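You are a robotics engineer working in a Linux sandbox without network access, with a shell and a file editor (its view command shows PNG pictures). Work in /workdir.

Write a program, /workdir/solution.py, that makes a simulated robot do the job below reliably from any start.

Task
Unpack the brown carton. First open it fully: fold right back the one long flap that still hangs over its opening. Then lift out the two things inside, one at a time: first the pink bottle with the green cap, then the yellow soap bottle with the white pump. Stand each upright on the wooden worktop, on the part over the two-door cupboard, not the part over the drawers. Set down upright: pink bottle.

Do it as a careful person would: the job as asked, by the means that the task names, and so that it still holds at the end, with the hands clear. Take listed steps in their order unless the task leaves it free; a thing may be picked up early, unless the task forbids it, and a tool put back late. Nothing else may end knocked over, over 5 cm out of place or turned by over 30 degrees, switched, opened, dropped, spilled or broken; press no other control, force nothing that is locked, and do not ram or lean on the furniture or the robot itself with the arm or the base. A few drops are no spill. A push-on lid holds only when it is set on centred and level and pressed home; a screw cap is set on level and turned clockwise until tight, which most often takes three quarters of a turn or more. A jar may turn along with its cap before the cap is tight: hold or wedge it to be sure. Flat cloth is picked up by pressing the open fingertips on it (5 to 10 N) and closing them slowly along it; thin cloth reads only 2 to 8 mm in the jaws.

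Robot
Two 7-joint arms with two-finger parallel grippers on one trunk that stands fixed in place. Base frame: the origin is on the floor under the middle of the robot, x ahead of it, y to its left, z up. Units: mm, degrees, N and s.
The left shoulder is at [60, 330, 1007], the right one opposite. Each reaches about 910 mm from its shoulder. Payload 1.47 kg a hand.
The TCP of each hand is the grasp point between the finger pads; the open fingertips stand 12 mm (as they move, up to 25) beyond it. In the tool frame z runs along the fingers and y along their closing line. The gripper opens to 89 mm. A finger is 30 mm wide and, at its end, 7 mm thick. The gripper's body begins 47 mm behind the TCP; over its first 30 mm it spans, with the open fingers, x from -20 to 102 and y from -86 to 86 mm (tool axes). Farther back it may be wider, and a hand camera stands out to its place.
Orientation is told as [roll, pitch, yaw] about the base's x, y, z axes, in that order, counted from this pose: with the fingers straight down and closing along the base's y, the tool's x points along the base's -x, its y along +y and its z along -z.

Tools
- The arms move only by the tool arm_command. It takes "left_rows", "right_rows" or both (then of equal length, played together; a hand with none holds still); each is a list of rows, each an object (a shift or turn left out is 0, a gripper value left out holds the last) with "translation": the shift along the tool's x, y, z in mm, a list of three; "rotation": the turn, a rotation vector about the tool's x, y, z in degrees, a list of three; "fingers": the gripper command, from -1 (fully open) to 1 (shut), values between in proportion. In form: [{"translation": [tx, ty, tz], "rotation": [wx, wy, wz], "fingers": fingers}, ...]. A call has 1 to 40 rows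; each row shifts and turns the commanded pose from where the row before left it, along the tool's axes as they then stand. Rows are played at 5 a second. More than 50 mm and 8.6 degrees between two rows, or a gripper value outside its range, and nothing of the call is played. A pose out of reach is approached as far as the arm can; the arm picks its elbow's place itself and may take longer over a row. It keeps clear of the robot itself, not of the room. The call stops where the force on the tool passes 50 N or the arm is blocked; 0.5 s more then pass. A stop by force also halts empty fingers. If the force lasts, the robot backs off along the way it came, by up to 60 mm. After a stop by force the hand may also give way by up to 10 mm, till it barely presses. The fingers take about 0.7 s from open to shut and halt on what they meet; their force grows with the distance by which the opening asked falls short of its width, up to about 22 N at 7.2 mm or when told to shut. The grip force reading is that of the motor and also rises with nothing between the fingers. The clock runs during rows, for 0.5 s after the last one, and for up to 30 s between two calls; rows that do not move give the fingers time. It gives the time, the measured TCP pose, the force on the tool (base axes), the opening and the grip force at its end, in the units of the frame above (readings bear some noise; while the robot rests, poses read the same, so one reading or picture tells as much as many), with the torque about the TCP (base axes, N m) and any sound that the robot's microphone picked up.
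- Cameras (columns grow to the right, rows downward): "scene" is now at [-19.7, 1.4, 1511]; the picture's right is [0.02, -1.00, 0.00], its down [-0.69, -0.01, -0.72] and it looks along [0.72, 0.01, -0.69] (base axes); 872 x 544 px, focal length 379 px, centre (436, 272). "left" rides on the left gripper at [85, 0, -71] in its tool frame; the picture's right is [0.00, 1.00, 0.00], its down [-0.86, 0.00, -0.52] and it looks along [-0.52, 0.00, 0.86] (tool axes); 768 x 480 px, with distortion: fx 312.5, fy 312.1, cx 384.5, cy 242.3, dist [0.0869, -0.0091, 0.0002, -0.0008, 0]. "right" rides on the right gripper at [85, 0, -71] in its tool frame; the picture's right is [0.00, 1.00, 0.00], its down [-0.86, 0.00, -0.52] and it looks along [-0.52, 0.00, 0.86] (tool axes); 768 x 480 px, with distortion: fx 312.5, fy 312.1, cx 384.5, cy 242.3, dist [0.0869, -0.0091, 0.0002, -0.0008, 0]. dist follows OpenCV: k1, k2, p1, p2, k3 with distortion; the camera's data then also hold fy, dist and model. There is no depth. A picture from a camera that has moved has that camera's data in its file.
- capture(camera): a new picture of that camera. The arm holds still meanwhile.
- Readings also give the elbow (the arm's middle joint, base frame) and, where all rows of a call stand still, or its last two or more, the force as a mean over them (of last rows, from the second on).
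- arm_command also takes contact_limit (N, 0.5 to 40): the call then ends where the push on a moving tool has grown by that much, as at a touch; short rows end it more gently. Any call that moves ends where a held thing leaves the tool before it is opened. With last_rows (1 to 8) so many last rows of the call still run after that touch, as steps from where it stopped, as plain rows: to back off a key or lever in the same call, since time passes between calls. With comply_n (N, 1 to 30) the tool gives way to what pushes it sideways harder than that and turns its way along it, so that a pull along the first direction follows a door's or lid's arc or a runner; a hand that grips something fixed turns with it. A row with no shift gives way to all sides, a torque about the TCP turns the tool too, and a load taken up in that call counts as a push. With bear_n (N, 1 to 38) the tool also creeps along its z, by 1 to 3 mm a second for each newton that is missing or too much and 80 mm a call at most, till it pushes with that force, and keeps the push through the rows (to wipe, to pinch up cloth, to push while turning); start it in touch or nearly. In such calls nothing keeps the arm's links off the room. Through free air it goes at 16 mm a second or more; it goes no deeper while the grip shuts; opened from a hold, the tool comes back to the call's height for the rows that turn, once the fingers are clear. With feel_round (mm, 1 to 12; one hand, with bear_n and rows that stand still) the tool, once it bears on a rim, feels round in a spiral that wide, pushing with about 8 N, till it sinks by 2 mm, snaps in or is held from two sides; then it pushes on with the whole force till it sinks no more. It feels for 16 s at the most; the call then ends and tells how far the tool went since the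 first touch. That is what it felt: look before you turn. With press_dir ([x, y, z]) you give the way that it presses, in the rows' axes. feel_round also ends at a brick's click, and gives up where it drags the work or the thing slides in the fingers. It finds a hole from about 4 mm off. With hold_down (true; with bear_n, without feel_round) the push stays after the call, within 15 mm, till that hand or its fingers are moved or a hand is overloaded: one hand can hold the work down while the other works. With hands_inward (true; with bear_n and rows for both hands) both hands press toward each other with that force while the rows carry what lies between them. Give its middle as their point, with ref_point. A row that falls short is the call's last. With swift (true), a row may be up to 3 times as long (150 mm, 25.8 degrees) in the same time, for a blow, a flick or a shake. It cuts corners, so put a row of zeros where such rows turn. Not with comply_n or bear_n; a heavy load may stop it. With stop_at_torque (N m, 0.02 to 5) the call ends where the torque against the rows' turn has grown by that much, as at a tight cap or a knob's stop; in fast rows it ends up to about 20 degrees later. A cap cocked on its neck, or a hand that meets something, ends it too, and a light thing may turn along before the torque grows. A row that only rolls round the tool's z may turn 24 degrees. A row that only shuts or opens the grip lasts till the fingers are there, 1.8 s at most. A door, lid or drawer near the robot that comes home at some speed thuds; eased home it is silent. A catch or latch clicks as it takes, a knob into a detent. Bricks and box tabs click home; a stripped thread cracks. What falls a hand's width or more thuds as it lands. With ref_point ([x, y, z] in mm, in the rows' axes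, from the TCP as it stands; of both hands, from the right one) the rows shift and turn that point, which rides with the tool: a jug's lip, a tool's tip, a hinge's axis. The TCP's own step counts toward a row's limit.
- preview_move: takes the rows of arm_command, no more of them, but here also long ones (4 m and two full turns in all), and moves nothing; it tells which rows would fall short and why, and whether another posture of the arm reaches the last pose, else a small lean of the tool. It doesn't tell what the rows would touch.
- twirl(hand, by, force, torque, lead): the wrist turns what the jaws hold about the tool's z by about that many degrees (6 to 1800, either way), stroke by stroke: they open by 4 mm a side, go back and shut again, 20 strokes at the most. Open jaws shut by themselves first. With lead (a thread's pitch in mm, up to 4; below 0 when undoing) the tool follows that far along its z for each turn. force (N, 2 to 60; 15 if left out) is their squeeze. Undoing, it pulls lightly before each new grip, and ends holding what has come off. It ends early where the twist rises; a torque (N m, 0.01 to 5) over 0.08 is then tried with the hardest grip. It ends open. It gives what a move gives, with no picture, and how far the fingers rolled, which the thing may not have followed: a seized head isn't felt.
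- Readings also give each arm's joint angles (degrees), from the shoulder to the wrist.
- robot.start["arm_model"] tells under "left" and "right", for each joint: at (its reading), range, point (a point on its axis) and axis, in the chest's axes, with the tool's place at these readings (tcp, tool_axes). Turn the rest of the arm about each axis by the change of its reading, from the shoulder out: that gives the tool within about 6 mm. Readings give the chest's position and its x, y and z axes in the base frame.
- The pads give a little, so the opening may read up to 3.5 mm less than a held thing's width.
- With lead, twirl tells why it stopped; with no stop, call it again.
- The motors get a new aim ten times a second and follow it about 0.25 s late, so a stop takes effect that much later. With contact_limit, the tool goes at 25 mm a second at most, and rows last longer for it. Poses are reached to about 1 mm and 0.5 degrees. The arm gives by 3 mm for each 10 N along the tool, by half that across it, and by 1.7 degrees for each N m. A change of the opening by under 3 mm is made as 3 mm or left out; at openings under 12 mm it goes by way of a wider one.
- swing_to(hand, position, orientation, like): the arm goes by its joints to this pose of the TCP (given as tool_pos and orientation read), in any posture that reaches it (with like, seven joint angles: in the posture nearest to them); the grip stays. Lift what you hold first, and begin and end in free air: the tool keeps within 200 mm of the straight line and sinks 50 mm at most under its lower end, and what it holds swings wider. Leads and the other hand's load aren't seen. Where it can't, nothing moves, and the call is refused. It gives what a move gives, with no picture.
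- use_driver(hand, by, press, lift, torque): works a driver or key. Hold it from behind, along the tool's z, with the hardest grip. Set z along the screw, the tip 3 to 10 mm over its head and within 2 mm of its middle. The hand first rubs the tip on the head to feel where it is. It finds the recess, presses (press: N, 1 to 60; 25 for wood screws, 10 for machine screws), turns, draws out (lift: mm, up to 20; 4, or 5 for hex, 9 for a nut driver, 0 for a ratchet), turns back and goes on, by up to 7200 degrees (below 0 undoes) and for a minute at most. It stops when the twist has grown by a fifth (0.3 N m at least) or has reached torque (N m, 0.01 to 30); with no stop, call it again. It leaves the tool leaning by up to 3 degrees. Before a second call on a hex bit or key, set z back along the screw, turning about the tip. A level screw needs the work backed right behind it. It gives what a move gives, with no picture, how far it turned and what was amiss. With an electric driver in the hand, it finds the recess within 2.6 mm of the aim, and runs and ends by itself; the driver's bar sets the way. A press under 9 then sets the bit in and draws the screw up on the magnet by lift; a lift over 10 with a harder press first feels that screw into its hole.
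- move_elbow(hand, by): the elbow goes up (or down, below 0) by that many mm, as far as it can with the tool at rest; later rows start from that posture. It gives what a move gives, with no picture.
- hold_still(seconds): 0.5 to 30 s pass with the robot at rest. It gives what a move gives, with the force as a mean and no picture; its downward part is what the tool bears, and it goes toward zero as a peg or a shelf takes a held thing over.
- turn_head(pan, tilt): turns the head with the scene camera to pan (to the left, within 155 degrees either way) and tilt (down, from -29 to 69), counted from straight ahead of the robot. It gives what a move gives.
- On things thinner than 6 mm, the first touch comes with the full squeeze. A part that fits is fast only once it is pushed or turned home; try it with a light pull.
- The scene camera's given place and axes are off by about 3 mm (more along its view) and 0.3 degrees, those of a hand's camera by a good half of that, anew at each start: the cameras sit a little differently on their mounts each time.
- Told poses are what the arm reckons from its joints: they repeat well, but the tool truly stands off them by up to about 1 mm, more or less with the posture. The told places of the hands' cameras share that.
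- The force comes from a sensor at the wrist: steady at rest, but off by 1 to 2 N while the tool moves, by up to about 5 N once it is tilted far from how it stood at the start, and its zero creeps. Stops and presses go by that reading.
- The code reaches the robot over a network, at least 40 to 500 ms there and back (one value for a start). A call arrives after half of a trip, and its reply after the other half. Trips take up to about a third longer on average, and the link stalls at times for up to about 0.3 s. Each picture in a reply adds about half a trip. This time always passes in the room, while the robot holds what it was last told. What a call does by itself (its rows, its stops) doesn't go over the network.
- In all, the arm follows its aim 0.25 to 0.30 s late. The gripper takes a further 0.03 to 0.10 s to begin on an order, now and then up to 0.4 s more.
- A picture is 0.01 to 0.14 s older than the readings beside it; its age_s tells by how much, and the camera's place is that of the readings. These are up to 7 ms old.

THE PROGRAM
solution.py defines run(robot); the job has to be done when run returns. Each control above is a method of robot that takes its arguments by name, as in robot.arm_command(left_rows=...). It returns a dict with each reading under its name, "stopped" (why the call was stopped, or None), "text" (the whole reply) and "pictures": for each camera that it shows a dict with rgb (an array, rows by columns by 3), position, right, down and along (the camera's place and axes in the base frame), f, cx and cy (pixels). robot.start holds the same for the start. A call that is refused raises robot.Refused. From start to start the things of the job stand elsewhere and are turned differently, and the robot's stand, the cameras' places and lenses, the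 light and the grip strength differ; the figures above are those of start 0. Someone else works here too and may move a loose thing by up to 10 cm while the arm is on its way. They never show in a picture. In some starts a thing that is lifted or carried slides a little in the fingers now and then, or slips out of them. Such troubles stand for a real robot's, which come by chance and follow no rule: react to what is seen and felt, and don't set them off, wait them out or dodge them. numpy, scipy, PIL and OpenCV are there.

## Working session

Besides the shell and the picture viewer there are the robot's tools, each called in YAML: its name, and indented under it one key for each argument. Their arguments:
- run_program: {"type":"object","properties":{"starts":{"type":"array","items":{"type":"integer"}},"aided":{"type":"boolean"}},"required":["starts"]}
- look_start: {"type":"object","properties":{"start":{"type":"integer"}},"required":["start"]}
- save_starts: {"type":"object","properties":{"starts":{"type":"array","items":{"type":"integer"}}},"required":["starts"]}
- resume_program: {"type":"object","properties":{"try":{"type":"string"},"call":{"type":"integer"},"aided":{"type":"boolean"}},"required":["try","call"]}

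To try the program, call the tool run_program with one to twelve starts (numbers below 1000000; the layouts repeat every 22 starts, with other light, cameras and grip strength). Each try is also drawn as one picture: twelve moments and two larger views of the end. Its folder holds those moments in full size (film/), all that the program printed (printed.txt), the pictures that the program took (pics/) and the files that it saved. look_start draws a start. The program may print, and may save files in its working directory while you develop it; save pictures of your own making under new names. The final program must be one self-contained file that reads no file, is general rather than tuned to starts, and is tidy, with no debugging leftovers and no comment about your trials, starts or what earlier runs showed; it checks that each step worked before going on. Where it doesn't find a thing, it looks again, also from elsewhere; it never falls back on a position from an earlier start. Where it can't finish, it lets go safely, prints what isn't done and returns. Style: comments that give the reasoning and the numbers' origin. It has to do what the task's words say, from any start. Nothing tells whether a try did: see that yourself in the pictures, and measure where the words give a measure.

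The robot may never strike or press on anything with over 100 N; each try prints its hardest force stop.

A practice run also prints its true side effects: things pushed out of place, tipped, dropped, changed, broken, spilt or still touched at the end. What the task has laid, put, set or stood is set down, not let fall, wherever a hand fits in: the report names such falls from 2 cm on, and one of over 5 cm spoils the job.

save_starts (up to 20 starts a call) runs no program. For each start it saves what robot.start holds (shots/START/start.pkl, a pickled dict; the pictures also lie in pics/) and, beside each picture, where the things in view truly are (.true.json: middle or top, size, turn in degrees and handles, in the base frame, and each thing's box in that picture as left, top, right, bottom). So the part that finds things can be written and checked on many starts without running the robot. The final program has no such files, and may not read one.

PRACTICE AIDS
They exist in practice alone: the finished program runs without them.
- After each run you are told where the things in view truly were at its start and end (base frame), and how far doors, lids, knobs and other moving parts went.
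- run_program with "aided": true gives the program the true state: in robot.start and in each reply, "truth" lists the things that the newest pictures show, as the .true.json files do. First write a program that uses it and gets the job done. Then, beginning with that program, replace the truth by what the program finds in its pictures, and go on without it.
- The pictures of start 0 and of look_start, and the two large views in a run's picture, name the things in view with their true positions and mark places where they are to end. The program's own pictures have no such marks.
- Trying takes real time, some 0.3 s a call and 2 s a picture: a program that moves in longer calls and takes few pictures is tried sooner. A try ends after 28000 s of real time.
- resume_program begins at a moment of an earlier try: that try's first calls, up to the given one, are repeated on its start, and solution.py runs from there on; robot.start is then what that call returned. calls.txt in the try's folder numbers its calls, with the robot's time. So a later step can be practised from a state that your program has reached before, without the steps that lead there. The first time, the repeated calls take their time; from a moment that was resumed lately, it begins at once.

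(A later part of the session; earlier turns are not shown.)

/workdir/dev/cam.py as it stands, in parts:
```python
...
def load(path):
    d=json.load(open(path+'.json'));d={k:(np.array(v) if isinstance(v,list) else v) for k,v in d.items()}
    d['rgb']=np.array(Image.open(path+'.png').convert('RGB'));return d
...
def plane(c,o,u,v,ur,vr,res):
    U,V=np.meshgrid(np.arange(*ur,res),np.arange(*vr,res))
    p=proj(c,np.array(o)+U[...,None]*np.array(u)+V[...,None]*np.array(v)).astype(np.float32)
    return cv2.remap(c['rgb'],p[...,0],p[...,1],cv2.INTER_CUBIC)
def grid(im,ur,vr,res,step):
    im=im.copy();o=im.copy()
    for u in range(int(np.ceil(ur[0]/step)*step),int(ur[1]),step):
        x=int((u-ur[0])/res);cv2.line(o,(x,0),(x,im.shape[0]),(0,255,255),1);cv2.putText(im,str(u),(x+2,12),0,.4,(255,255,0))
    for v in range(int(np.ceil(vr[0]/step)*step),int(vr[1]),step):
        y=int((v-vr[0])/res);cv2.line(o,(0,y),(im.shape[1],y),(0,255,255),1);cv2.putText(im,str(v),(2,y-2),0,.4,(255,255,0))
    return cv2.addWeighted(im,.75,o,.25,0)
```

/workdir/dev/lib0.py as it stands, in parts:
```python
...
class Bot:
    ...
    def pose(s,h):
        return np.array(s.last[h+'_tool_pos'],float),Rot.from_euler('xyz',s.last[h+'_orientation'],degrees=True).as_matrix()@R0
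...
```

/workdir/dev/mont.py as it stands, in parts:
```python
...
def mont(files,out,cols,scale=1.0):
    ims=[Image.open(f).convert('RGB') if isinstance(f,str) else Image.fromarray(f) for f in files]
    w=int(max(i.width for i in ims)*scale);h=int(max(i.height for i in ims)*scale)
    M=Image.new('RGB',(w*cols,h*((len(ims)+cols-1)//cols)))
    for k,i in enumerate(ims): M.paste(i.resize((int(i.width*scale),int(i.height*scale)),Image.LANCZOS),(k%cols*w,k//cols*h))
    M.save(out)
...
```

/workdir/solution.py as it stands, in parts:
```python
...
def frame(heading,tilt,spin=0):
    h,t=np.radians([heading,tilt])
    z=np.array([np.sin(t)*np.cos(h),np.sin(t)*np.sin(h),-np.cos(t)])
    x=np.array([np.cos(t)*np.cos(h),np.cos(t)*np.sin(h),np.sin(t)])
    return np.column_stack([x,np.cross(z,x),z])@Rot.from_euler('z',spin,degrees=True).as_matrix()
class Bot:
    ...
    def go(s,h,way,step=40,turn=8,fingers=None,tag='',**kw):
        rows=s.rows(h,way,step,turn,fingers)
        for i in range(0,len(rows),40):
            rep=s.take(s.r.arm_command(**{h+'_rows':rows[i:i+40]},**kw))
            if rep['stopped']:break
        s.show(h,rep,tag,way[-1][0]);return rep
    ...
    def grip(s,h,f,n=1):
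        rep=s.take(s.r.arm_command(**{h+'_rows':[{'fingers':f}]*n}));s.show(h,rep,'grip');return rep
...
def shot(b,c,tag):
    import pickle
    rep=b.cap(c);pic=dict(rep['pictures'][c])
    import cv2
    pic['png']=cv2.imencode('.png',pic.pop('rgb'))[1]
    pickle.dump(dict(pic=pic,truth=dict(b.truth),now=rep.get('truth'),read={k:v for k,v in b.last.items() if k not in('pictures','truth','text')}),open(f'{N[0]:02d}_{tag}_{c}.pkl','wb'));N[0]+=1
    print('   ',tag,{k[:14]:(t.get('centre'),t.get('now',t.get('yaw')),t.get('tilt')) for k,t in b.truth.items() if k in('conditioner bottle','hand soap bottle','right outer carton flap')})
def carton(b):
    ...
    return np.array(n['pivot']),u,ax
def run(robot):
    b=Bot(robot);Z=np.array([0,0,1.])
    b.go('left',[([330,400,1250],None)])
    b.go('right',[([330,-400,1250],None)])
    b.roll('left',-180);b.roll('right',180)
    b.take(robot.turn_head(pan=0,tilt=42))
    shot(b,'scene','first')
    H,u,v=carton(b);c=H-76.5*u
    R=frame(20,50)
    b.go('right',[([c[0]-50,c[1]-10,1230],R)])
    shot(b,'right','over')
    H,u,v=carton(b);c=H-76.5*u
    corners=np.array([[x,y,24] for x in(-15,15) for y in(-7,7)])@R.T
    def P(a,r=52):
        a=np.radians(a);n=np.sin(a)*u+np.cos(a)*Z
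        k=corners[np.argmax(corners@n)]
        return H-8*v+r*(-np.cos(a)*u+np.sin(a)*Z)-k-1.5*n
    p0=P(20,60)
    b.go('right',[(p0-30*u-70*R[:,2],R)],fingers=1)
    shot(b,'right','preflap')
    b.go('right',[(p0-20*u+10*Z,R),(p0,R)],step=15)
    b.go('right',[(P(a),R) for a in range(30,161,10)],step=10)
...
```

```bash
cd /workdir; cat > dev/pr.sh <<'E'
sed -E 's/ o \[[^]]*\]//; s/ M \[[^]]*\]//; s/ q \[[^]]*\]//; s/stop None \[\]//; s/\.0([],])/\1/g; s/right outer ca/flap/; s/conditioner bo/pink/; s/hand soap bott/soap/; s/the commanded pose.*//' $1 | cut -c1-200
E
bash dev/pr.sh runs/004_start0/printed.txt | sed -n 5,56p; cat > dev/sh.py <<'E'
import pickle,cv2,glob,numpy as np
def shot(f):
    d=pickle.load(open(f,'rb'));c=d['pic'];c['rgb']=cv2.imdecode(c.pop('png'),1);return d
def shots(pat): return [shot(f) for f in sorted(glob.glob('/workdir/runs/'+pat))]
E
python3 - <<'E'
import sys;sys.path.insert(0,'/workdir/dev')
from sh import *;from mont import mont
fs=sorted(glob.glob('/workdir/runs/004_start0/*.pkl'));print([f.split('/')[-1] for f in fs])
mont([shot(f)['pic']['rgb'] for f in fs if 'scene' not in f][3:],'/workdir/viz/a.png',4,.6)
E
```

```text
    first {'flap': ([664, -100, 1076], 35, None), 'pink': ([618, -50, 972], 0, 0), 'soap': ([618, -150, 945], 0, 0)}
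 right t 12.8 p [567.7, -110.5, 1230] err [ 0.2 -0.5  0. ] F [0.2, 0.1, 0.1] op 88.7 0.1 
    over {'flap': ([664, -100, 1076], 35, None), 'pink': ([618, -50, 972], 0, 0), 'soap': ([618, -150, 945], 0, 0)}
 right t 14.2 p [528.7, -130.2, 1121.9] err [ 0.7 -0.9 -0.1] F [0.2, 0.3, 0.3] op 0.0 17.9 
    preflap {'flap': ([664, -100, 1076], 35, None), 'pink': ([618, -50, 972], 0, 0), 'soap': ([618, -150, 945], 0, 0)}
 right t 16.4 p [607.9, -111, 1076.2] err [-0.5  0.  -0.8] F [-0.1, -0.2, 0.2] op 0.0 18.0 
 right t 20.7 p [732.1, -104.3, 1101] err [0.4 0.1 0.9] F [0.3, 0.3, 0.5] op 0.0 17.7 
 right t 23.2 p [734.1, -104.3, 1091.5] err [-1.1  0.1  5.5] F [0.5, 0.3, 0.9] op 0.0 17.8 stop stopped in row 10 (right hand): the force on the tool changed by as much as was asked; 
 right t 25.2 p [566.9, -111.6, 1228.7] err [-0.6 -1.6 -1.3] F [-0.2, 0, 0.4] op 88.7 0.1 
    opened {'flap': ([732, -100, 1060], 170, None), 'pink': ([618, -50, 972], 0, 0), 'soap': ([618, -150, 945], 0, 0)}
 right t 28.8 p [329.9, -397.9, 1251] err [-0.1  2.1  1. ] F [0.1, 0.2, -0.1] op 88.7 0.1 
    opened {'flap': ([732, -100, 1060], 170, None), 'pink': ([618, -50, 972], 0, 0), 'soap': ([618, -150, 945], 0, 0)}
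 left t 33.1 p [585.2, -26.6, 1200.5] err [0.4 0.8 0.5] F [0.2, 0.2, 0.1] op 88.7 0.1 
    look {'flap': ([732, -100, 1060], 170, None), 'pink': ([618, -50, 972], 0, 0), 'soap': ([618, -150, 945], 0, 0)}
 left t 35.3 p [593.5, -34, 1116.2] err [ 0.4 -0.9 -0.2] F [0.3, 0.1, -0.1] op 88.7 0.1 
    pre {'flap': ([732, -100, 1060], 170, None), 'pink': ([618, -50, 972], 0, 0), 'soap': ([618, -150, 945], 0, 0)}
 left t 38.9 p [617.2, -49.3, 1057.5] err [-0.8  0.7 -0.5] F [0.2, 0.2, 0] op 88.7 0.1 
    at {'flap': ([732, -100, 1060], 170, None), 'pink': ([618, -50, 972], 0, 0), 'soap': ([618, -150, 945], 0, 0)}
grip left t 41.1 p [617.3, -49.4, 1057.5] err None F [0.2, 0.4, 0.1] op 46.1 21.7 
    grip {'flap': ([732, -100, 1060], 170, None), 'pink': ([618, -51, 972], 0, 0), 'soap': ([618, -150, 945], 0, 0)}
 left t 42.7 p [618.3, -49.9, 1088.6] err [0.3 0.1 0.6] F [0.2, 0.1, -3.3] op 44.4 18.4 
 left t 45.3 p [619.3, -49.9, 1262.9] err [ 1.3  0.1 -0.1] F [0.1, 0, -2.8] op 44.1 18.0 
    lifted {'flap': ([732, -100, 1060], 170, None), 'pink': ([616, -53, 1176], -5, 4), 'soap': ([618, -150, 945], 0, 0)}
    lifted {'flap': ([732, -100, 1060], 170, None), 'pink': ([616, -52, 1176], -5, 4), 'soap': ([618, -150, 945], 0, 0)}
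 left t 49.1 p [574.3, 294.3, 1264.2] err [-0.7 -0.7  1.2] F [0.5, -0.2, -3.3] op 43.5 17.4 
    overspot {'flap': ([732, -100, 1060], 170, None), 'pink': ([572, 292, 1177], 25, 4), 'soap': ([618, -150, 945], 0, 0)}
 left t 52.0 p [575.3, 295.6, 1077.5] err [ 0.3  0.6 -0.5] F [0.1, -0.1, -2.9] op 43.5 21.7 
    low {'flap': ([732, -100, 1060], 170, None), 'pink': ([573, 292, 990], 25, 5), 'soap': ([618, -150, 945], 0, 0)}
 left t 55.6 p [575.2, 295.1, 1056.2] err [ 0.2  0.1 13.2] F [0.5, 0.2, -1.7] op 43.5 21.7 stop stopped in row 14 (left hand): the force on the tool changed by as much as was asked; 
grip left t 57.1 p [574.6, 295.4, 1056.1] err None F [0.1, 0.4, -0.1] op 88.4 0.1 
 left t 59.7 p [508.3, 299.8, 1210.5] err [ 0.5 -0.1  0.1] F [-0.1, 0.2, -0.1] op 88.4 0.0 
    placed {'flap': ([732, -100, 1060], 170, None), 'pink': ([567, 289, 967], 25, 0), 'soap': ([618, -150, 945], 0, 0)}
 left t 61.7 p [329.8, 400.6, 1249.6] err [-0.2  0.6 -0.4] F [0.3, 0.5, -0.1] op 88.4 0.1 
    placed {'flap': ([732, -100, 1060], 170, None), 'pink': ([567, 288, 967], 25, 0), 'soap': ([618, -150, 945], 0, 0)}
 right t 65.4 p [594.5, -166.3, 1199.8] err [ 0.1 -1.  -0.2] F [0.1, 0.1, 0] op 88.7 0.0 
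    look {'flap': ([732, -100, 1060], 170, None), 'pink': ([567, 288, 967], 25, 0), 'soap': ([618, -150, 945], 0, 0)}
 right t 67.0 p [599.2, -161.4, 1075.3] err [-1.1  0.1  0.6] F [0, -0.2, -0.1] op 62.1 0.1 
    pre {'flap': ([732, -100, 1060], 170, None), 'pink': ([567, 288, 967], 25, 0), 'soap': ([618, -150, 945], 0, 0)}
 right t 70.2 p [609.8, -155.2, 1028.1] err [-6.2 -3.9 13.7] F [0.1, 0.3, 0] op 62.1 0.0 stop stopped in row 7 (right hand): the force on the tool changed by as much as was asked; 
    at {'flap': ([732, -100, 1060], 170, None), 'pink': ([567, 288, 967], 25, 0), 'soap': ([618, -150, 945], 0, 0)}
grip right t 71.8 p [609.9, -155.4, 1028.3] err None F [-0.1, 0, -0.3] op 30.4 21.3 
    grip {'flap': ([732, -100, 1060], 170, None), 'pink': ([567, 288, 967], 25, 0), 'soap': ([618, -150, 945], 0, 0)}
 right t 73.8 p [616.4, -151.7, 1044.9] err [ 0.4 -0.4  0.5] F [0, 0.1, -3.7] op 30.4 22.0 
 right t 76.3 p [616.4, -151.9, 1219.1] err [ 0.4 -0.6 -0.3] F [0.1, 0.2, -3.7] op 30.4 22.3 
    lifted {'flap': ([732, -100, 1060], 170, None), 'pink': ([567, 288, 967], 25, 0), 'soap': ([625, -146, 1136], 0, 1)}
    lifted {'flap': ([732, -100, 1060], 170, None), 'pink': ([567, 288, 967], 25, 0), 'soap': ([625, -146, 1136], 0, 1)}
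 right t 79.3 p [581, -369.8, 1219.8] err [1.  0.2 0.4] F [0.1, 0.2, -3.4] op 24.4 21.7 
    overspot {'flap': ([732, -100, 1060], 170, None), 'pink': ([567, 288, 967], 25, 0), 'soap': ([592, -371, 1129], -39, 2)}
 right t 82.1 p [579.8, -369.8, 1034] err [-0.2  0.2 -0.4] F [0.2, 0.4, -3.3] op 24.4 21.7 
    low {'flap': ([732, -100, 1060], 170, None), 'pink': ([567, 288, 967], 25, 0), 'soap': ([591, -371, 943], -39, 1)}
 right t 83.8 p [580.7, -370, 1030.9] err [ 0.7  0.  31.5] F [-0.1, 0.2, -2.6] op 24.4 22.0 stop stopped in row 4 (right hand): the force on the tool changed by as much as was asked; 
grip right t 85.2 p [580, -370, 1030.9] err None F [0, 0.3, 0.1] op 88.7 0.1 
['00_first_scene.pkl', '01_over_right.pkl', '02_preflap_right.pkl', '03_opened_right.pkl', '04_opened_scene.pkl', '05_look_left.pkl', '06_pre_left.pkl', '07_at_left.pkl', '08_grip_left.pkl', '09_lifted_left.pkl', '10_lifted_scene.pkl', '11_overspot_left.pkl', '12_low_scene.pkl', '13_placed_left.pkl', '14_placed_scene.pkl', '15_look_right.pkl', '16_pre_right.pkl', '17_at_right.pkl', '18_grip_right.pkl', '19_lifted_right.pkl', '20_lifted_scene.pkl', '21_overspot_right.pkl', '22_low_scene.pkl', '23_placed_right.pkl', '24_placed_scene.pkl']
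```

View /workdir/viz/a.png

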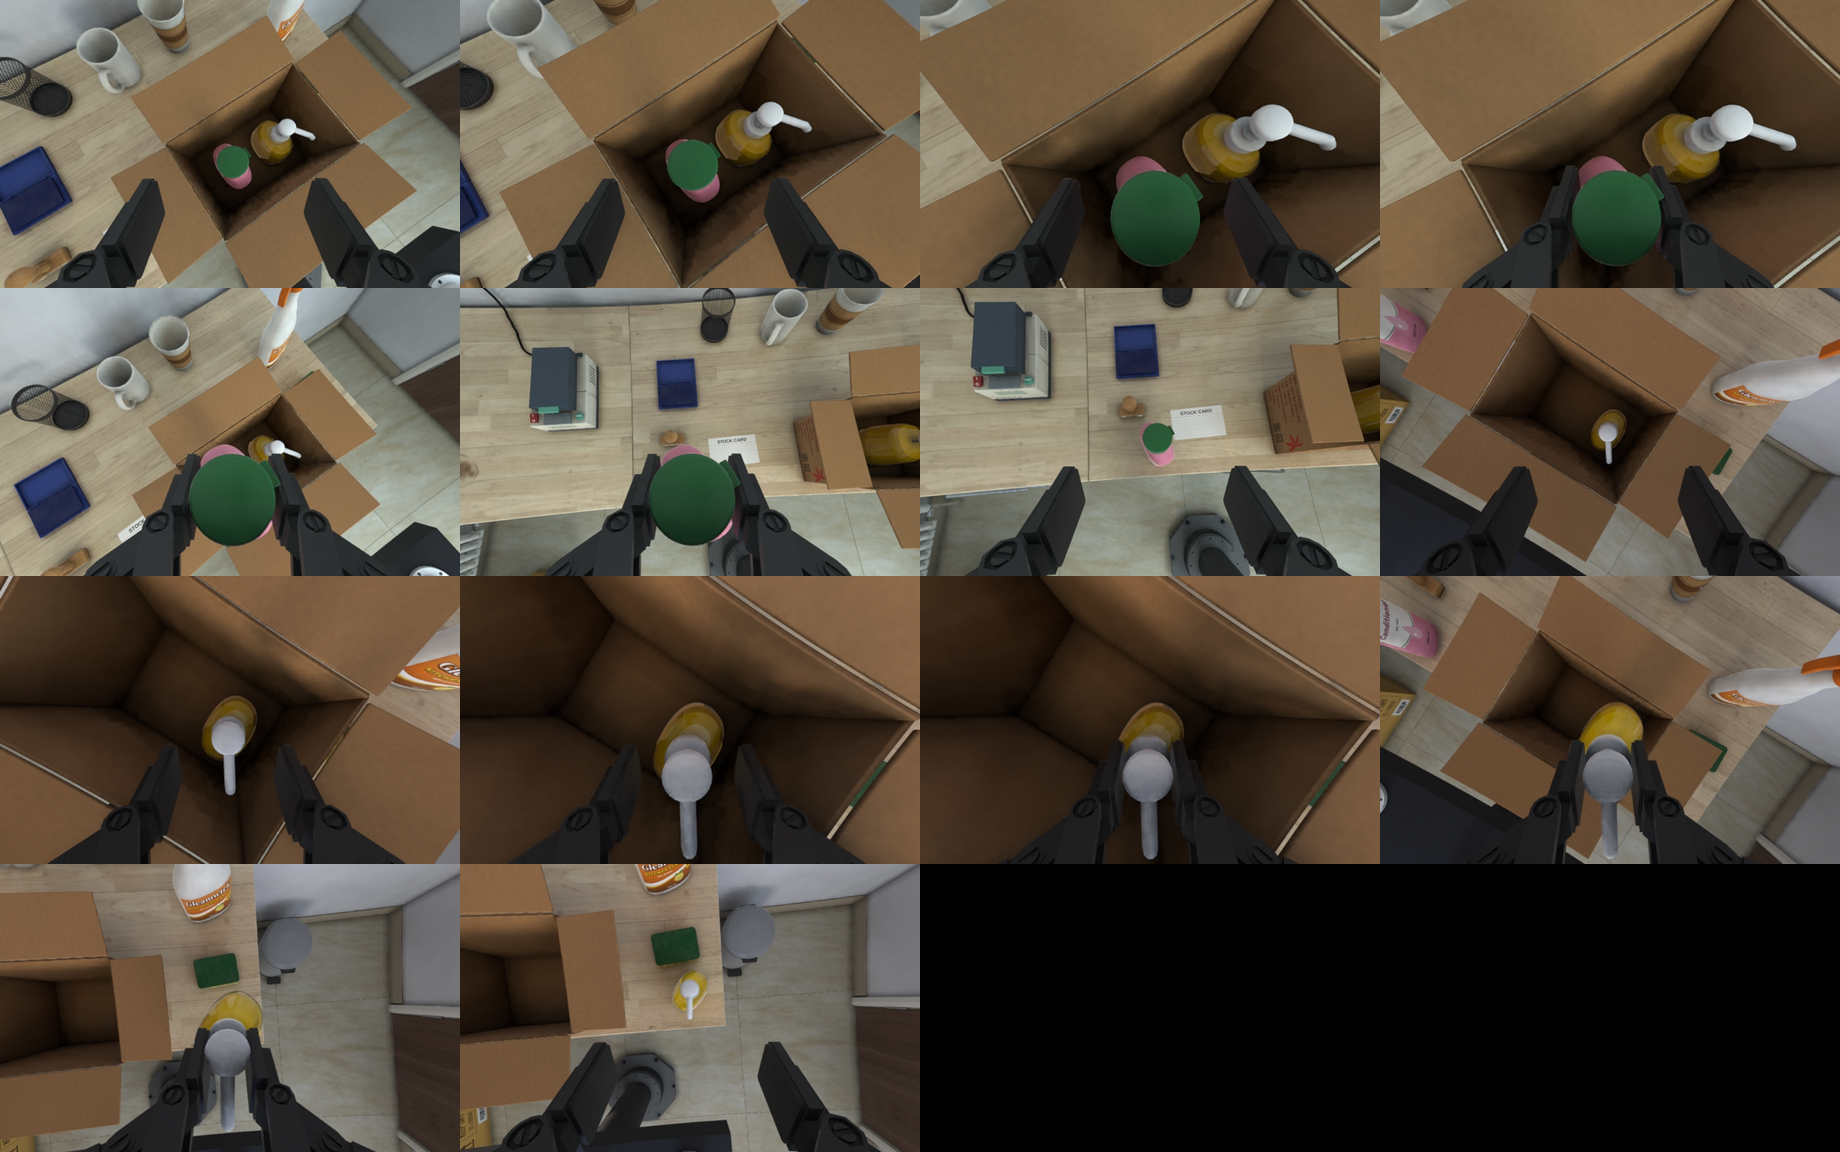

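```bash
cd /workdir; cp solution.py dev/aided1.py; python3 - <<'E'
s=open('/workdir/dev/aided1.py').read()
s=s[:s.index('def run(robot)')]+'''
def run(robot):
    b=Bot(robot)
    b.go('left',[([440,330,1000],frame(-15,85))]);shot(b,'left','pink')
    b.go('right',[([470,-400,980],frame(10,85))]);shot(b,'right','soap')
    b.go('right',[([400,-400,1150],frame(30,60)),([450,-150,1250],frame(90,100))])
    b.go('left',[([400,330,1200],frame(-15,45)),([450,70,1260],frame(-90,0))])
    for f in(-1,-.5,-.1,.3,1):
        b.grip('left',f,3);shot(b,'right','grip')
    b.go('left',[([450,150,1300],frame(-90,0)),([400,300,1250],frame(-90,45))])
    b.go('right',[([400,-400,1250],frame(30,60))])
    b.go('left',[([420,60,1150],frame(-70,60))])
    b.go('right',[([400,-400,1200],frame(30,60)),([500,-330,1130],frame(-15,50))],fingers=-1);shot(b,'right','soap')
'''
open('/workdir/solution.py','w').write(s)
E
```

```text
(no output)
```

resume_program:
  try: "004_start0"
  call: 61
  aided: true

```text
start 0: the program ran to its end; ended at 122 s after 21 calls; force stops 0; side effects: none; picture: runs/005_start0/film.png
truly, at the start (base frame, mm): right outer carton flap middle [664.0, -100.0, 1076.0], turned to 35.0 degrees (shut 0.0, open 170.0); conditioner bottle middle [618.0, -50.0, 972.0], turned 0.0 degrees; hand soap bottle middle [618.0, -150.0, 945.0], turned 0.0 degrees; left outer carton flap middle [504.0, -100.0, 1060.0], turned to 170.0 degrees (shut 0.0, open 170.0); rear inner carton flap middle [618.0, 51.0, 1056.0], turned to 170.0 degrees (shut 0.0, open 170.0); conditioner bottle flip lid middle [618.0, -50.0, 1075.0], turned to -0.0 degrees (shut 0.0, open 150.0); soap pump middle [612.0, -154.0, 1033.0], slid to -0.0 (shut 0.0, open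 13.0); front inner carton flap middle [618.0, -251.0, 1056.0], turned to 170.0 degrees (shut 0.0, open 170.0)
truly, at the end (base frame, mm): right outer carton flap middle [732.0, -100.0, 1060.0], turned to 170.0 degrees (shut 0.0, open 170.0); conditioner bottle middle [567.0, 288.0, 967.0], turned 25.0 degrees; supply cupboard worktop top [798.0, 0.0, 870.0], turned -90.0 degrees; hand soap bottle middle [592.0, -372.0, 940.0], turned -39.0 degrees; soap pump middle [585.0, -372.0, 1028.0], slid to -0.0 (shut 0.0, open 13.0); front inner carton flap middle [618.0, -251.0, 1056.0], turned to 170.0 degrees (shut 0.0, open 170.0); left outer carton flap middle [504.0, -100.0, 1060.0], turned to 170.0 degrees (shut 0.0, open 170.0); rear inner carton flap middle [618.0, 51.0, 1056.0], turned to 170.0 degrees (shut 0.0, open 170.0); conditioner bottle flip lid middle [567.0, 288.0, 1070.0], turned to -0.0 degrees (shut 0.0, open 150.0); sponge middle [688.0, -350.0, 886.0]; printed carton middle [618.0, -100.0, 961.0], turned 0.0 degrees; spray bottle trigger middle [826.0, -305.0, 1095.0], turned to -0.0 degrees (shut 0.0, open 20.0); stock card middle [630.0, 180.0, 870.0], turned -88.0 degrees; spray bottle middle [838.0, -340.0, 1005.0], turned -70.0 degrees
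truly, parts that move: right outer carton flap turns from 0 (shut) to 170 (open) degrees: 35 at the start, 35 to 170 on the way, 170 at the end; left outer carton flap turns from 0 (shut) to 170 (open) degrees: 170 at the start, 170 to 170 on the way, 170 at the end; rear inner carton flap turns from 0 (shut) to 170 (open) degrees: 170 at the start, 170 to 170 on the way, 170 at the end; conditioner bottle flip lid turns from 0 (shut) to 150 (open) degrees: -0 at the start, -0 to -0 on the way, -0 at the end; soap pump slides from 0 (shut) to 13 (open) mm: -0 at the start, -0 to -0 on the way, -0 at the end; front inner carton flap turns from 0 (shut) to 170 (open) degrees: 170 at the start, 170 to 170 on the way, 170 at the end; spray bottle trigger turns from 0 (shut) to 20 (open) degrees: -0 at the start, -0 to -0 on the way, -0 at the end; print key slides from 0 (shut) to 2 (open) mm: -0 at the start, -0 to -0 on the way, -0 at the end
oner bo': ([567.0, 288.0, 967.0], 25.0, 0), 'hand soap bott': ([592.0, -372.0, 940.0], -39.0, 0)}
grip left t 106.8 p [450.4, 69.7, 1260.1] err None o [-0.3, -0.1, 90.2] F [-0.2, 0.2, 0.1] M [-0.02, -0.03, 0.0] op 66.4 0.1 q [70.1, 23.4, -64.8, 45.5, 24.6, 121.3, -69.0] stop None []
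    grip {'right outer ca': ([732.0, -100.0, 1060.0], 170.0, None), 'conditioner bo': ([567.0, 288.0, 967.0], 25.0, 0), 'hand soap bott': ([592.0, -372.0, 940.0], -39.0, 0)}
grip left t 108.4 p [450.4, 69.7, 1260.1] err None o [-0.3, -0.1, 90.2] F [0.0, 0.1, -0.2] M [0.0, -0.01, 0.0] op 48.4 0.1 q [70.1, 23.4, -64.8, 45.5, 24.6, 121.3, -69.0] stop None []
    grip {'right outer ca': ([732.0, -100.0, 1060.0], 170.0, None), 'conditioner bo': ([567.0, 288.0, 967.0], 25.0, 0), 'hand soap bott': ([592.0, -372.0, 940.0], -39.0, 0)}
grip left t 110.0 p [450.4, 69.7, 1260.1] err None o [-0.3, -0.1, 90.2] F [-0.2, 0.1, -0.2] M [-0.01, -0.02, 0.0] op 31.6 0.1 q [70.1, 23.4, -64.8, 45.5, 24.6, 121.3, -69.0] stop None []
    grip {'right outer ca': ([732.0, -100.0, 1060.0], 170.0, None), 'conditioner bo': ([567.0, 288.0, 967.0], 25.0, 0), 'hand soap bott': ([592.0, -372.0, 940.0], -39.0, 0)}
grip left t 111.8 p [450.4, 69.7, 1260.1] err None o [-0.3, -0.1, 90.2] F [0.0, 0.2, -0.1] M [-0.03, -0.01, 0.0] op 0.0 17.9 q [70.1, 23.4, -64.8, 45.5, 24.6, 121.3, -69.0] stop None []
    grip {'right outer ca': ([732.0, -100.0, 1060.0], 170.0, None), 'conditioner bo': ([567.0, 288.0, 967.0], 25.0, 0), 'hand soap bott': ([592.0, -372.0, 940.0], -39.0, 0)}
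 left t 114.7 p [399.9, 299.6, 1249.8] err [-0.1 -0.4 -0.2] o [0.3, 45.3, 90.2] F [0.1, 0.8, -0.1] M [-0.07, 0.04, -0.02] op 0.0 18.1 q [72.3, -51.1, -50.6, 100.5, 2.5, 93.9, -62.5] stop None []
 right t 117.1 p [399.9, -400.5, 1250.3] err [-0.1 -0.5  0.3] o [0.2, 59.8, -149.7] F [0.2, 0.0, -0.2] M [-0.04, 0.01, 0.0] op 88.7 0.0 q [34.3, -70.2, -34.6, 134.6, -11.2, 52.5, -25.6] stop None []
 left t 119.2 p [420.1, 60.0, 1149.7] err [ 0.1  0.  -0.3] o [0.0, 59.9, 110.1] F [0.3, 0.2, 0.0] M [-0.02, 0.05, -0.07] op 0.0 17.9 q [73.0, -46.1, -37.9, 143.8, 15.6, 24.5, -49.6] stop None []
 right t 121.4 p [501.7, -330.2, 1130.3] err [ 1.7 -0.2  0.3] o [-0.1, 50.0, 164.5] F [-0.1, 0.3, -0.2] M [-0.05, -0.06, -0.04] op 88.7 0.1 q [-4.2, -38.6, 6.5, 145.7, -22.4, 26.2, 34.0] stop None []
    soap {'right outer ca': ([732.0, -100.0, 1060.0], 170.0, None), 'conditioner bo': ([567.0, 288.0, 967.0], 25.0, 0), 'hand soap bott': ([592.0, -372.0, 940.0], -39.0, 0)}
```

```bash
cd /workdir; python3 - <<'E'
import sys;sys.path.insert(0,'/workdir/dev')
from sh import *;from mont import mont;from cam import *
S=shots('005_start0/*.pkl');o=[]
for s,p in((S[0],[567,288,870]),(S[1],[592,-372,870])):
    c=s['pic'];d=np.array(p)-c['position'];d[2]=0;d/=np.linalg.norm(d);print(c['position'],d)
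    o.append(grid(plane(c,p,[d[1],-d[0],0],[0,0,-1],(-70,70),(-230,20),.4),(-70,70),(-230,20),.4,10))
for s in (S[2],S[4],S[5]):
    c=s['pic'];p=s['read']['left_tool_pos']
    o.append(grid(plane(c,p,[1,0,0],[0,0,-1],(-40,100),(-200,50),.4),(-40,100),(-200,50),.4,10))
print(c['position'])
mont(o,'/workdir/viz/a.png',5)
E
```

```text
[ 379.   347.9 1090.3] [ 0.9528059  -0.30358018  0.        ]
[ 408.5 -411.5 1072.5] [0.97760708 0.21043858 0.        ]
[ 450.9 -233.6 1321.4]
```

View /workdir/viz/a.png

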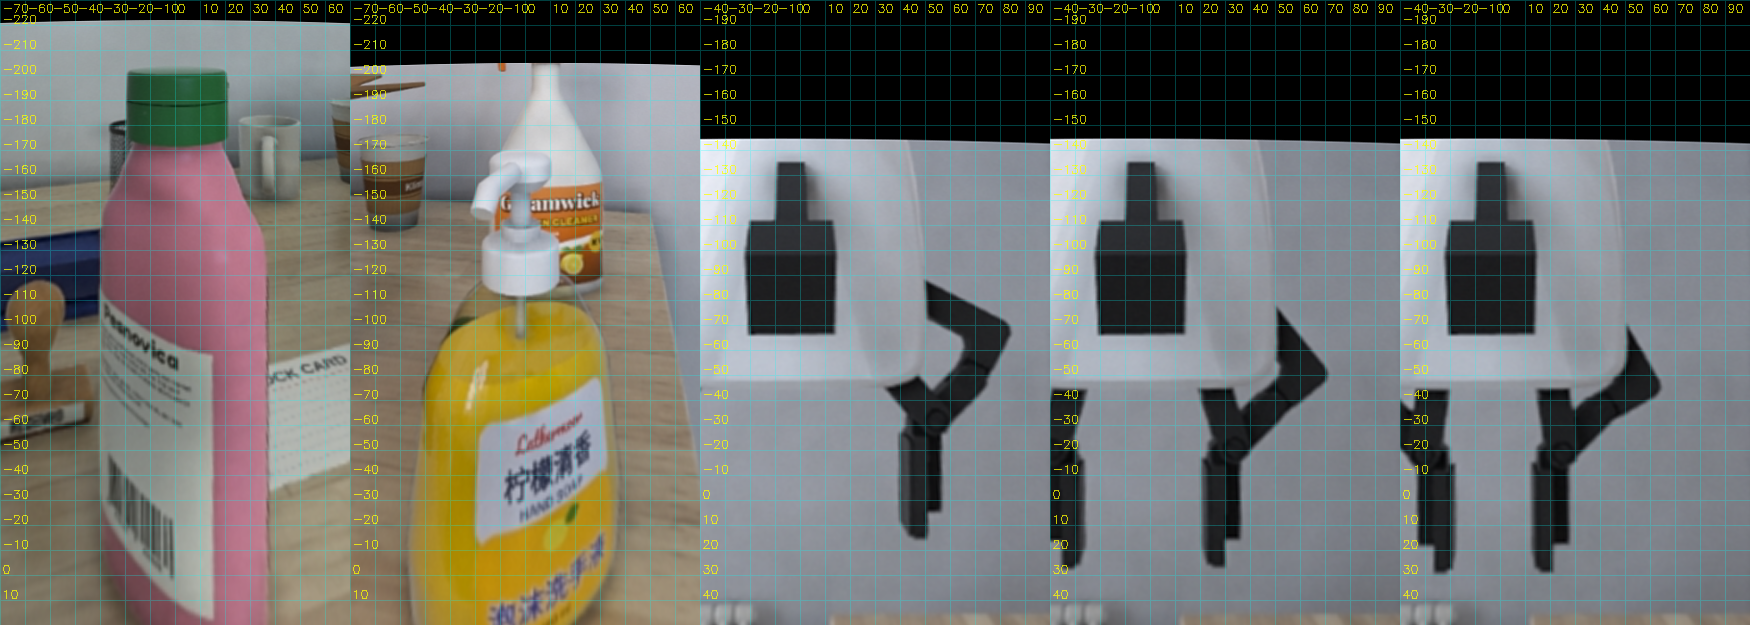

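```bash
cd /workdir; cat > dev/clear.py <<'E'
import numpy as np,sys
sys.path.insert(0,'/workdir/dev')
from lib0 import frame
def hull(w):
    h=w/2;tip=np.interp(w,[0,32,48,89],[24,25,24,12]);ky=np.interp(w,[0,32,48,89],[50,64.5,71,86]);kz=np.interp(w,[0,32,48,89],[-38,-42,-47,-66])
    P=[]
    def line(a,b,xs):
        n=int(np.hypot(a[0]-b[0],a[1]-b[1])/3)+2
        for y,z in np.linspace(a,b,n):
            for x in xs: P.extend([[x,y,z],[x,-y,z]])
    xs=np.linspace(-15,15,7)
    line((h,tip),(h+7,tip),xs);line((h+12.5,tip-10),(h+12.5,tip-40),xs);line((h,tip),(h,tip-40),xs)
    line((h+12.5,tip-40),(ky,kz),(-10,0,10));line((ky,kz),(48,kz-25),(-10,0,10))
    line((h,tip-40),(h*.5+3,-47),(-12,0,12))
    line((0,-47),(46,-47),np.linspace(-21,21,9))
    for z in range(-47,-180,-8):
        line((0,z),(46,z),[-np.interp(z,[-150,-47],[38,21])])
    line((0,-82),(20,-82),(-62,-50,-40));line((0,-120),(20,-120),(-62,))
    return np.array(P)
def box(P,c,s,R=np.eye(3)):
    d=np.abs((P-c)@R)-s;return np.linalg.norm(np.maximum(d,0),axis=1)+np.minimum(d.max(1),0)
def carton(P):
    A=np.abs(P*[1,1,0])+P*[0,0,1];c,s=np.cos(np.radians(10)),np.sin(np.radians(10))
    return np.min([box(A,[75,0,961],[1.5,114,92]),box(A,[0,112.5,961],[76.5,1.5,91]),
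      box(A,[76.5+38*c,0,1054+38*s],[38,114,1.5],np.array([[c,0,-s],[0,1,0],[s,0,c]])),
      box(A,[0,114+38*c,1050+38*s],[75,38,1.5],np.array([[1,0,0],[0,c,-s],[0,s,c]]))],0)
def seg(P,a,b,r):
    a=np.array(a,float);b=np.array(b,float);t=np.clip((P-a)@(b-a)/((b-a)@(b-a)),0,1);return np.linalg.norm(P-a-t[:,None]*(b-a),axis=1)-r
nd=np.array([np.cos(np.radians(215)),np.sin(np.radians(215)),0])
def pump(P):
    o=np.array([0,-50,0.])
    return np.minimum(seg(P,o+[0,0,1038]+14*nd,o+[0,0,1038]+35*nd,4.5),seg(P,o+[0,0,1038]+35*nd,o+[0,0,1030]+44*nd,4.5))
if __name__=='__main__':
    P=hull(62)@frame(33,28).T+[609.8-618,-155.2+100,1028.1];print('observed stop',carton(P).min())
    for off in((0,17),(-6,18),(6,18)):
      print('collar at tool',off)
      for tilt in(0,10,15,20,25,30,40):
        o=''
        for hd in(-10,0,10,20,30,40,50,60,70):
            R=frame(hd,tilt);p=np.array([0,-50,1004])-R@[off[0],0,off[1]]
            P=hull(42)@R.T+p;Q=np.vstack([P-R[:,2]*k for k in(0,5,10,15,20,25,30,35)])
            o+='  %3.0f/%3.0f/%3.0f'%(carton(P).min(),pump(Q).min(),pump(hull(30)@R.T+p).min())
        print('%2d'%tilt,o)
E
python3 dev/clear.py
```

```text
observed stop -1.1524358418627685
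collar at tool (0, 17)
 0     6/ -0/ -3    6/  4/ -0    6/  8/  3    6/ 12/  6    8/ 15/  9   11/ 15/  9   16/ 12/  6   16/  8/  3   14/  4/ -0
10     7/ -4/ -2    4/  1/ -3    3/  6/  1    2/ 10/  5    3/ 13/  8    5/ 13/  8    9/ 10/  5   10/  6/  1    9/  1/ -3
15     6/ -4/ -1    3/ -1/ -4    1/  4/ -1    1/  8/  3    1/ 13/  8    2/ 13/  8    5/  8/  3    7/  4/ -1    7/ -1/ -4
20     5/ -3/ -3    1/ -4/ -1   -1/  2/ -3   -0/  7/  2   -0/ 12/  7   -1/ 12/  7    1/  7/  2    4/  2/ -3    4/ -4/ -1
25     3/ -4/ -3   -1/ -4/ -2   -1/ -0/ -4   -1/  5/  1   -1/ 11/  6   -1/ 11/  6   -1/  5/  1    0/ -0/ -4    1/ -4/ -2
30    -1/ -4/ -1   -1/ -4/ -3   -1/ -2/ -2   -1/  4/ -1   -1/ 10/  5   -1/ 10/  5   -1/  4/ -1   -1/ -2/ -2   -1/ -4/ -3
40    -1/ -4/ -3   -1/ -4/ -1   -1/ -3/ -4   -1/  2/ -2   -1/  9/  5   -1/  9/  5   -1/  2/ -2   -1/ -3/ -4   -1/ -4/ -1
collar at tool (-6, 18)
 0     5/  4/ -0    7/  8/  3    7/ 11/  5    8/ 13/  8   11/ 16/ 10   15/ 16/ 10   17/ 13/  8   14/ 11/  5   13/  8/  3
10     8/ -0/ -3    6/  4/  0    5/  8/  4    5/ 12/  6    6/ 14/  9    9/ 14/  9   13/ 12/  6   14/  8/  4   12/  4/  0
15     7/ -3/ -4    5/  2/ -1    3/  7/  2    3/ 10/  5    4/ 14/  8    6/ 14/  8    9/ 10/  5   11/  7/  2   10/  2/ -1
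20     6/ -4/ -1    3/  0/ -4    1/  5/  0    1/  9/  4    1/ 13/  8    3/ 13/  8    6/  9/  4    8/  5/  0    7/  0/ -4
25     5/ -4/ -1    1/ -2/ -3   -0/  3/ -1   -1/  8/  3   -1/ 12/  7   -0/ 12/  7    2/  8/  3    4/  3/ -1    4/ -2/ -3
30     3/ -3/ -3   -0/ -4/ -1   -1/  1/ -3   -1/  6/  2   -1/ 11/  7   -1/ 11/  7   -1/  6/  2    1/  1/ -3    1/ -4/ -1
40     0/ -4/ -2   -1/ -4/ -4   -1/ -2/ -2   -1/  3/ -1   -1/  9/  5   -1/  9/  5   -1/  3/ -1   -1/ -2/ -2   -1/ -4/ -4
collar at tool (6, 18)
 0     7/ -4/ -3    7/  1/ -4    5/  6/  0    5/ 10/  5    6/ 14/  9    9/ 14/  9   13/ 10/  5   14/  6/  0   13/  1/ -4
10     7/ -4/ -3    4/ -3/ -2    2/  3/ -2    1/  8/  3    1/ 13/  8    2/ 13/  8    5/  8/  3    8/  3/ -2    8/ -3/ -2
15     6/ -4/ -4    2/ -4/ -1   -0/  1/ -3   -1/  7/  2   -1/ 12/  7   -0/ 12/  7    1/  7/  2    5/  1/ -3    5/ -4/ -1
20     5/ -4/ -2    1/ -4/ -4   -1/ -1/ -3   -1/  5/  0   -1/ 11/  6   -1/ 11/  6   -1/  5/  0    1/ -1/ -3    2/ -4/ -4
25     3/ -4/ -3   -1/ -3/ -3   -1/ -2/ -2   -1/  4/ -1   -1/ 10/  6   -1/ 10/  6   -1/  4/ -1   -1/ -2/ -2   -1/ -3/ -3
30     1/ -4/ -3   -1/ -4/ -1   -1/ -3/ -3   -1/  3/ -1   -1/ 10/  5   -1/ 10/  5   -1/  3/ -1   -1/ -3/ -3   -1/ -4/ -1
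40    -1/ -4/ -2   -1/ -4/ -4   -1/ -2/ -2   -1/  2/ -2   -1/  9/  5   -1/  9/  5   -1/  2/ -2   -1/ -2/ -2   -1/ -4/ -4
```

```bash
cd /workdir; python3 - <<'E'
s=open('/workdir/dev/aided1.py').read()
s=s[:s.index('    # pink')]
s=s.replace('def run(robot):','''SH={'left':np.array([60,330,1007.]),'right':np.array([60,-330,1007.])}
Z=np.array([0,0,1.])
def stretch(h,p,R):
    s=p-246.7*R[:,2]-SH[h];a=s@R[:,2]
    return np.hypot(a,np.linalg.norm(s-a*R[:,2])-76)
def carried(h,foot,R,ft):
    d=foot-SH[h];d[2]=0;d/=np.linalg.norm(d);ax=np.cross(d,Z)
    for lean in range(0,31):
        Q=Rot.from_rotvec(ax*lean,degrees=True).as_matrix()@R
        p=foot+40*np.sin(np.radians(lean))*Z-Q@ft
        if stretch(h,p,Q)<632:break
    return p,Q
def run(robot):''')
s=s.replace("R=frame(20,50)","R=frame(20,55)")
s+='''
    for h,name,gz,off,hd,tilts,spot,op in(('left','conditioner bottle',187,(2,17),-50,range(35,56),card+[-45,115,0],70),('right','hand soap bottle',129,(-6,18),50,range(12,30),card+[-50,-550,0],42)):
        t=np.array(b.truth[name]['centre']);g=np.array([t[0],t[1],875+gz]);yaw=b.truth[name]['yaw']
        R=frame(hd+yaw,50)
        p=np.r_[g[:2]-50*R[:2,2],1200]
        b.go(h,[(p,R)],fingers=1-2*op/88.7)
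        shot(b,h,'look')
        for tries in range(3):
            t=np.array(b.truth[name]['centre']);g=np.array([t[0],t[1],875+gz]);yaw=b.truth[name]['yaw']
            for tilt in tilts:
                R=frame(hd+yaw,tilt);p=g-R@[off[0],0,off[1]]
                if stretch(h,p-60*frame(hd+yaw,tilt)[:,2],R)<636 and stretch(h,p,R)<636:break
            print('tilt',tilt,stretch(h,p,R))
            b.go(h,[(p-60*R[:,2],R)])
            shot(b,h,'pre')
            if np.linalg.norm(np.array(b.truth[name]['centre'])-t)<2:break
            print('MOVED');b.go(h,[(p-110*R[:,2],R)])
        b.go(h,[(p,R)],step=10,contact_limit=3)
        shot(b,h,'at')
        b.grip(h,1,2)
        shot(b,h,'grip')
        foot=np.r_[g[:2],875];ft=R.T@(foot-p)
        b.go(h,[carried(h,foot+15*Z,R,ft)],step=8)
        b.go(h,[carried(h,foot+k*Z,R,ft) for k in range(30,211,20)],step=30)
        shot(b,h,'lifted');shot(b,'scene','lifted')
        s=np.r_[spot[:2],870];hd2=np.degrees(np.arctan2(s[1]-SH[h][1],s[0]-SH[h][0]));hd2=(hd+yaw+hd2)/2
        b.go(h,[carried(h,foot+210*Z+k*(s-foot+5*Z),frame(hd+yaw+k*(hd2-hd-yaw),tilt),ft) for k in np.linspace(0,1,14)[1:]],step=35)
        R2=frame(hd2,tilt)
        shot(b,h,'overspot')
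        b.go(h,[carried(h,s+k*Z,R2,ft) for k in range(200,19,-20)],step=30)
        shot(b,'scene','low');shot(b,h,'low')
        b.go(h,[carried(h,s-15*Z,R2,ft)],step=2,contact_limit=2.5)
        b.grip(h,-1,2)
        b.go(h,[(b.pose(h)[0]-60*R2[:,2],R2),(b.pose(h)[0]-80*R2[:,2]+40*Z,R2)],step=20)
        shot(b,h,'placed')
        b.go(h,[([330,400 if h=='left' else -400,1250],frame(0,30))])
        shot(b,'scene','placed')
'''
s=s.replace("print('   ',tag,{k[:14]:(t.get('centre'),t.get('now',t.get('yaw')),t.get('tilt')) for k,t in b.truth.items() if k in('conditioner bottle','hand soap bottle','right outer carton flap')})",
"""
    for k,t in b.truth.items():
        v=(t.get('centre',t.get('top')),t.get('now',t.get('yaw')),t.get('tilt'))
        if k in OLD and OLD[k]!=v and 'inner' not in k and 'left' not in k: print('    *',tag,k,v)
        OLD[k]=v""").replace("N=[0]","N=[0];OLD={}")
s=s.replace("def run(robot):","def run(robot):\n    import sys;sys.stdout=open('log.txt','w',buffering=1)")
open('/workdir/solution.py','w').write(s);open('/workdir/dev/aided2.py','w').write(s)
E
```

```text
(no output)
```

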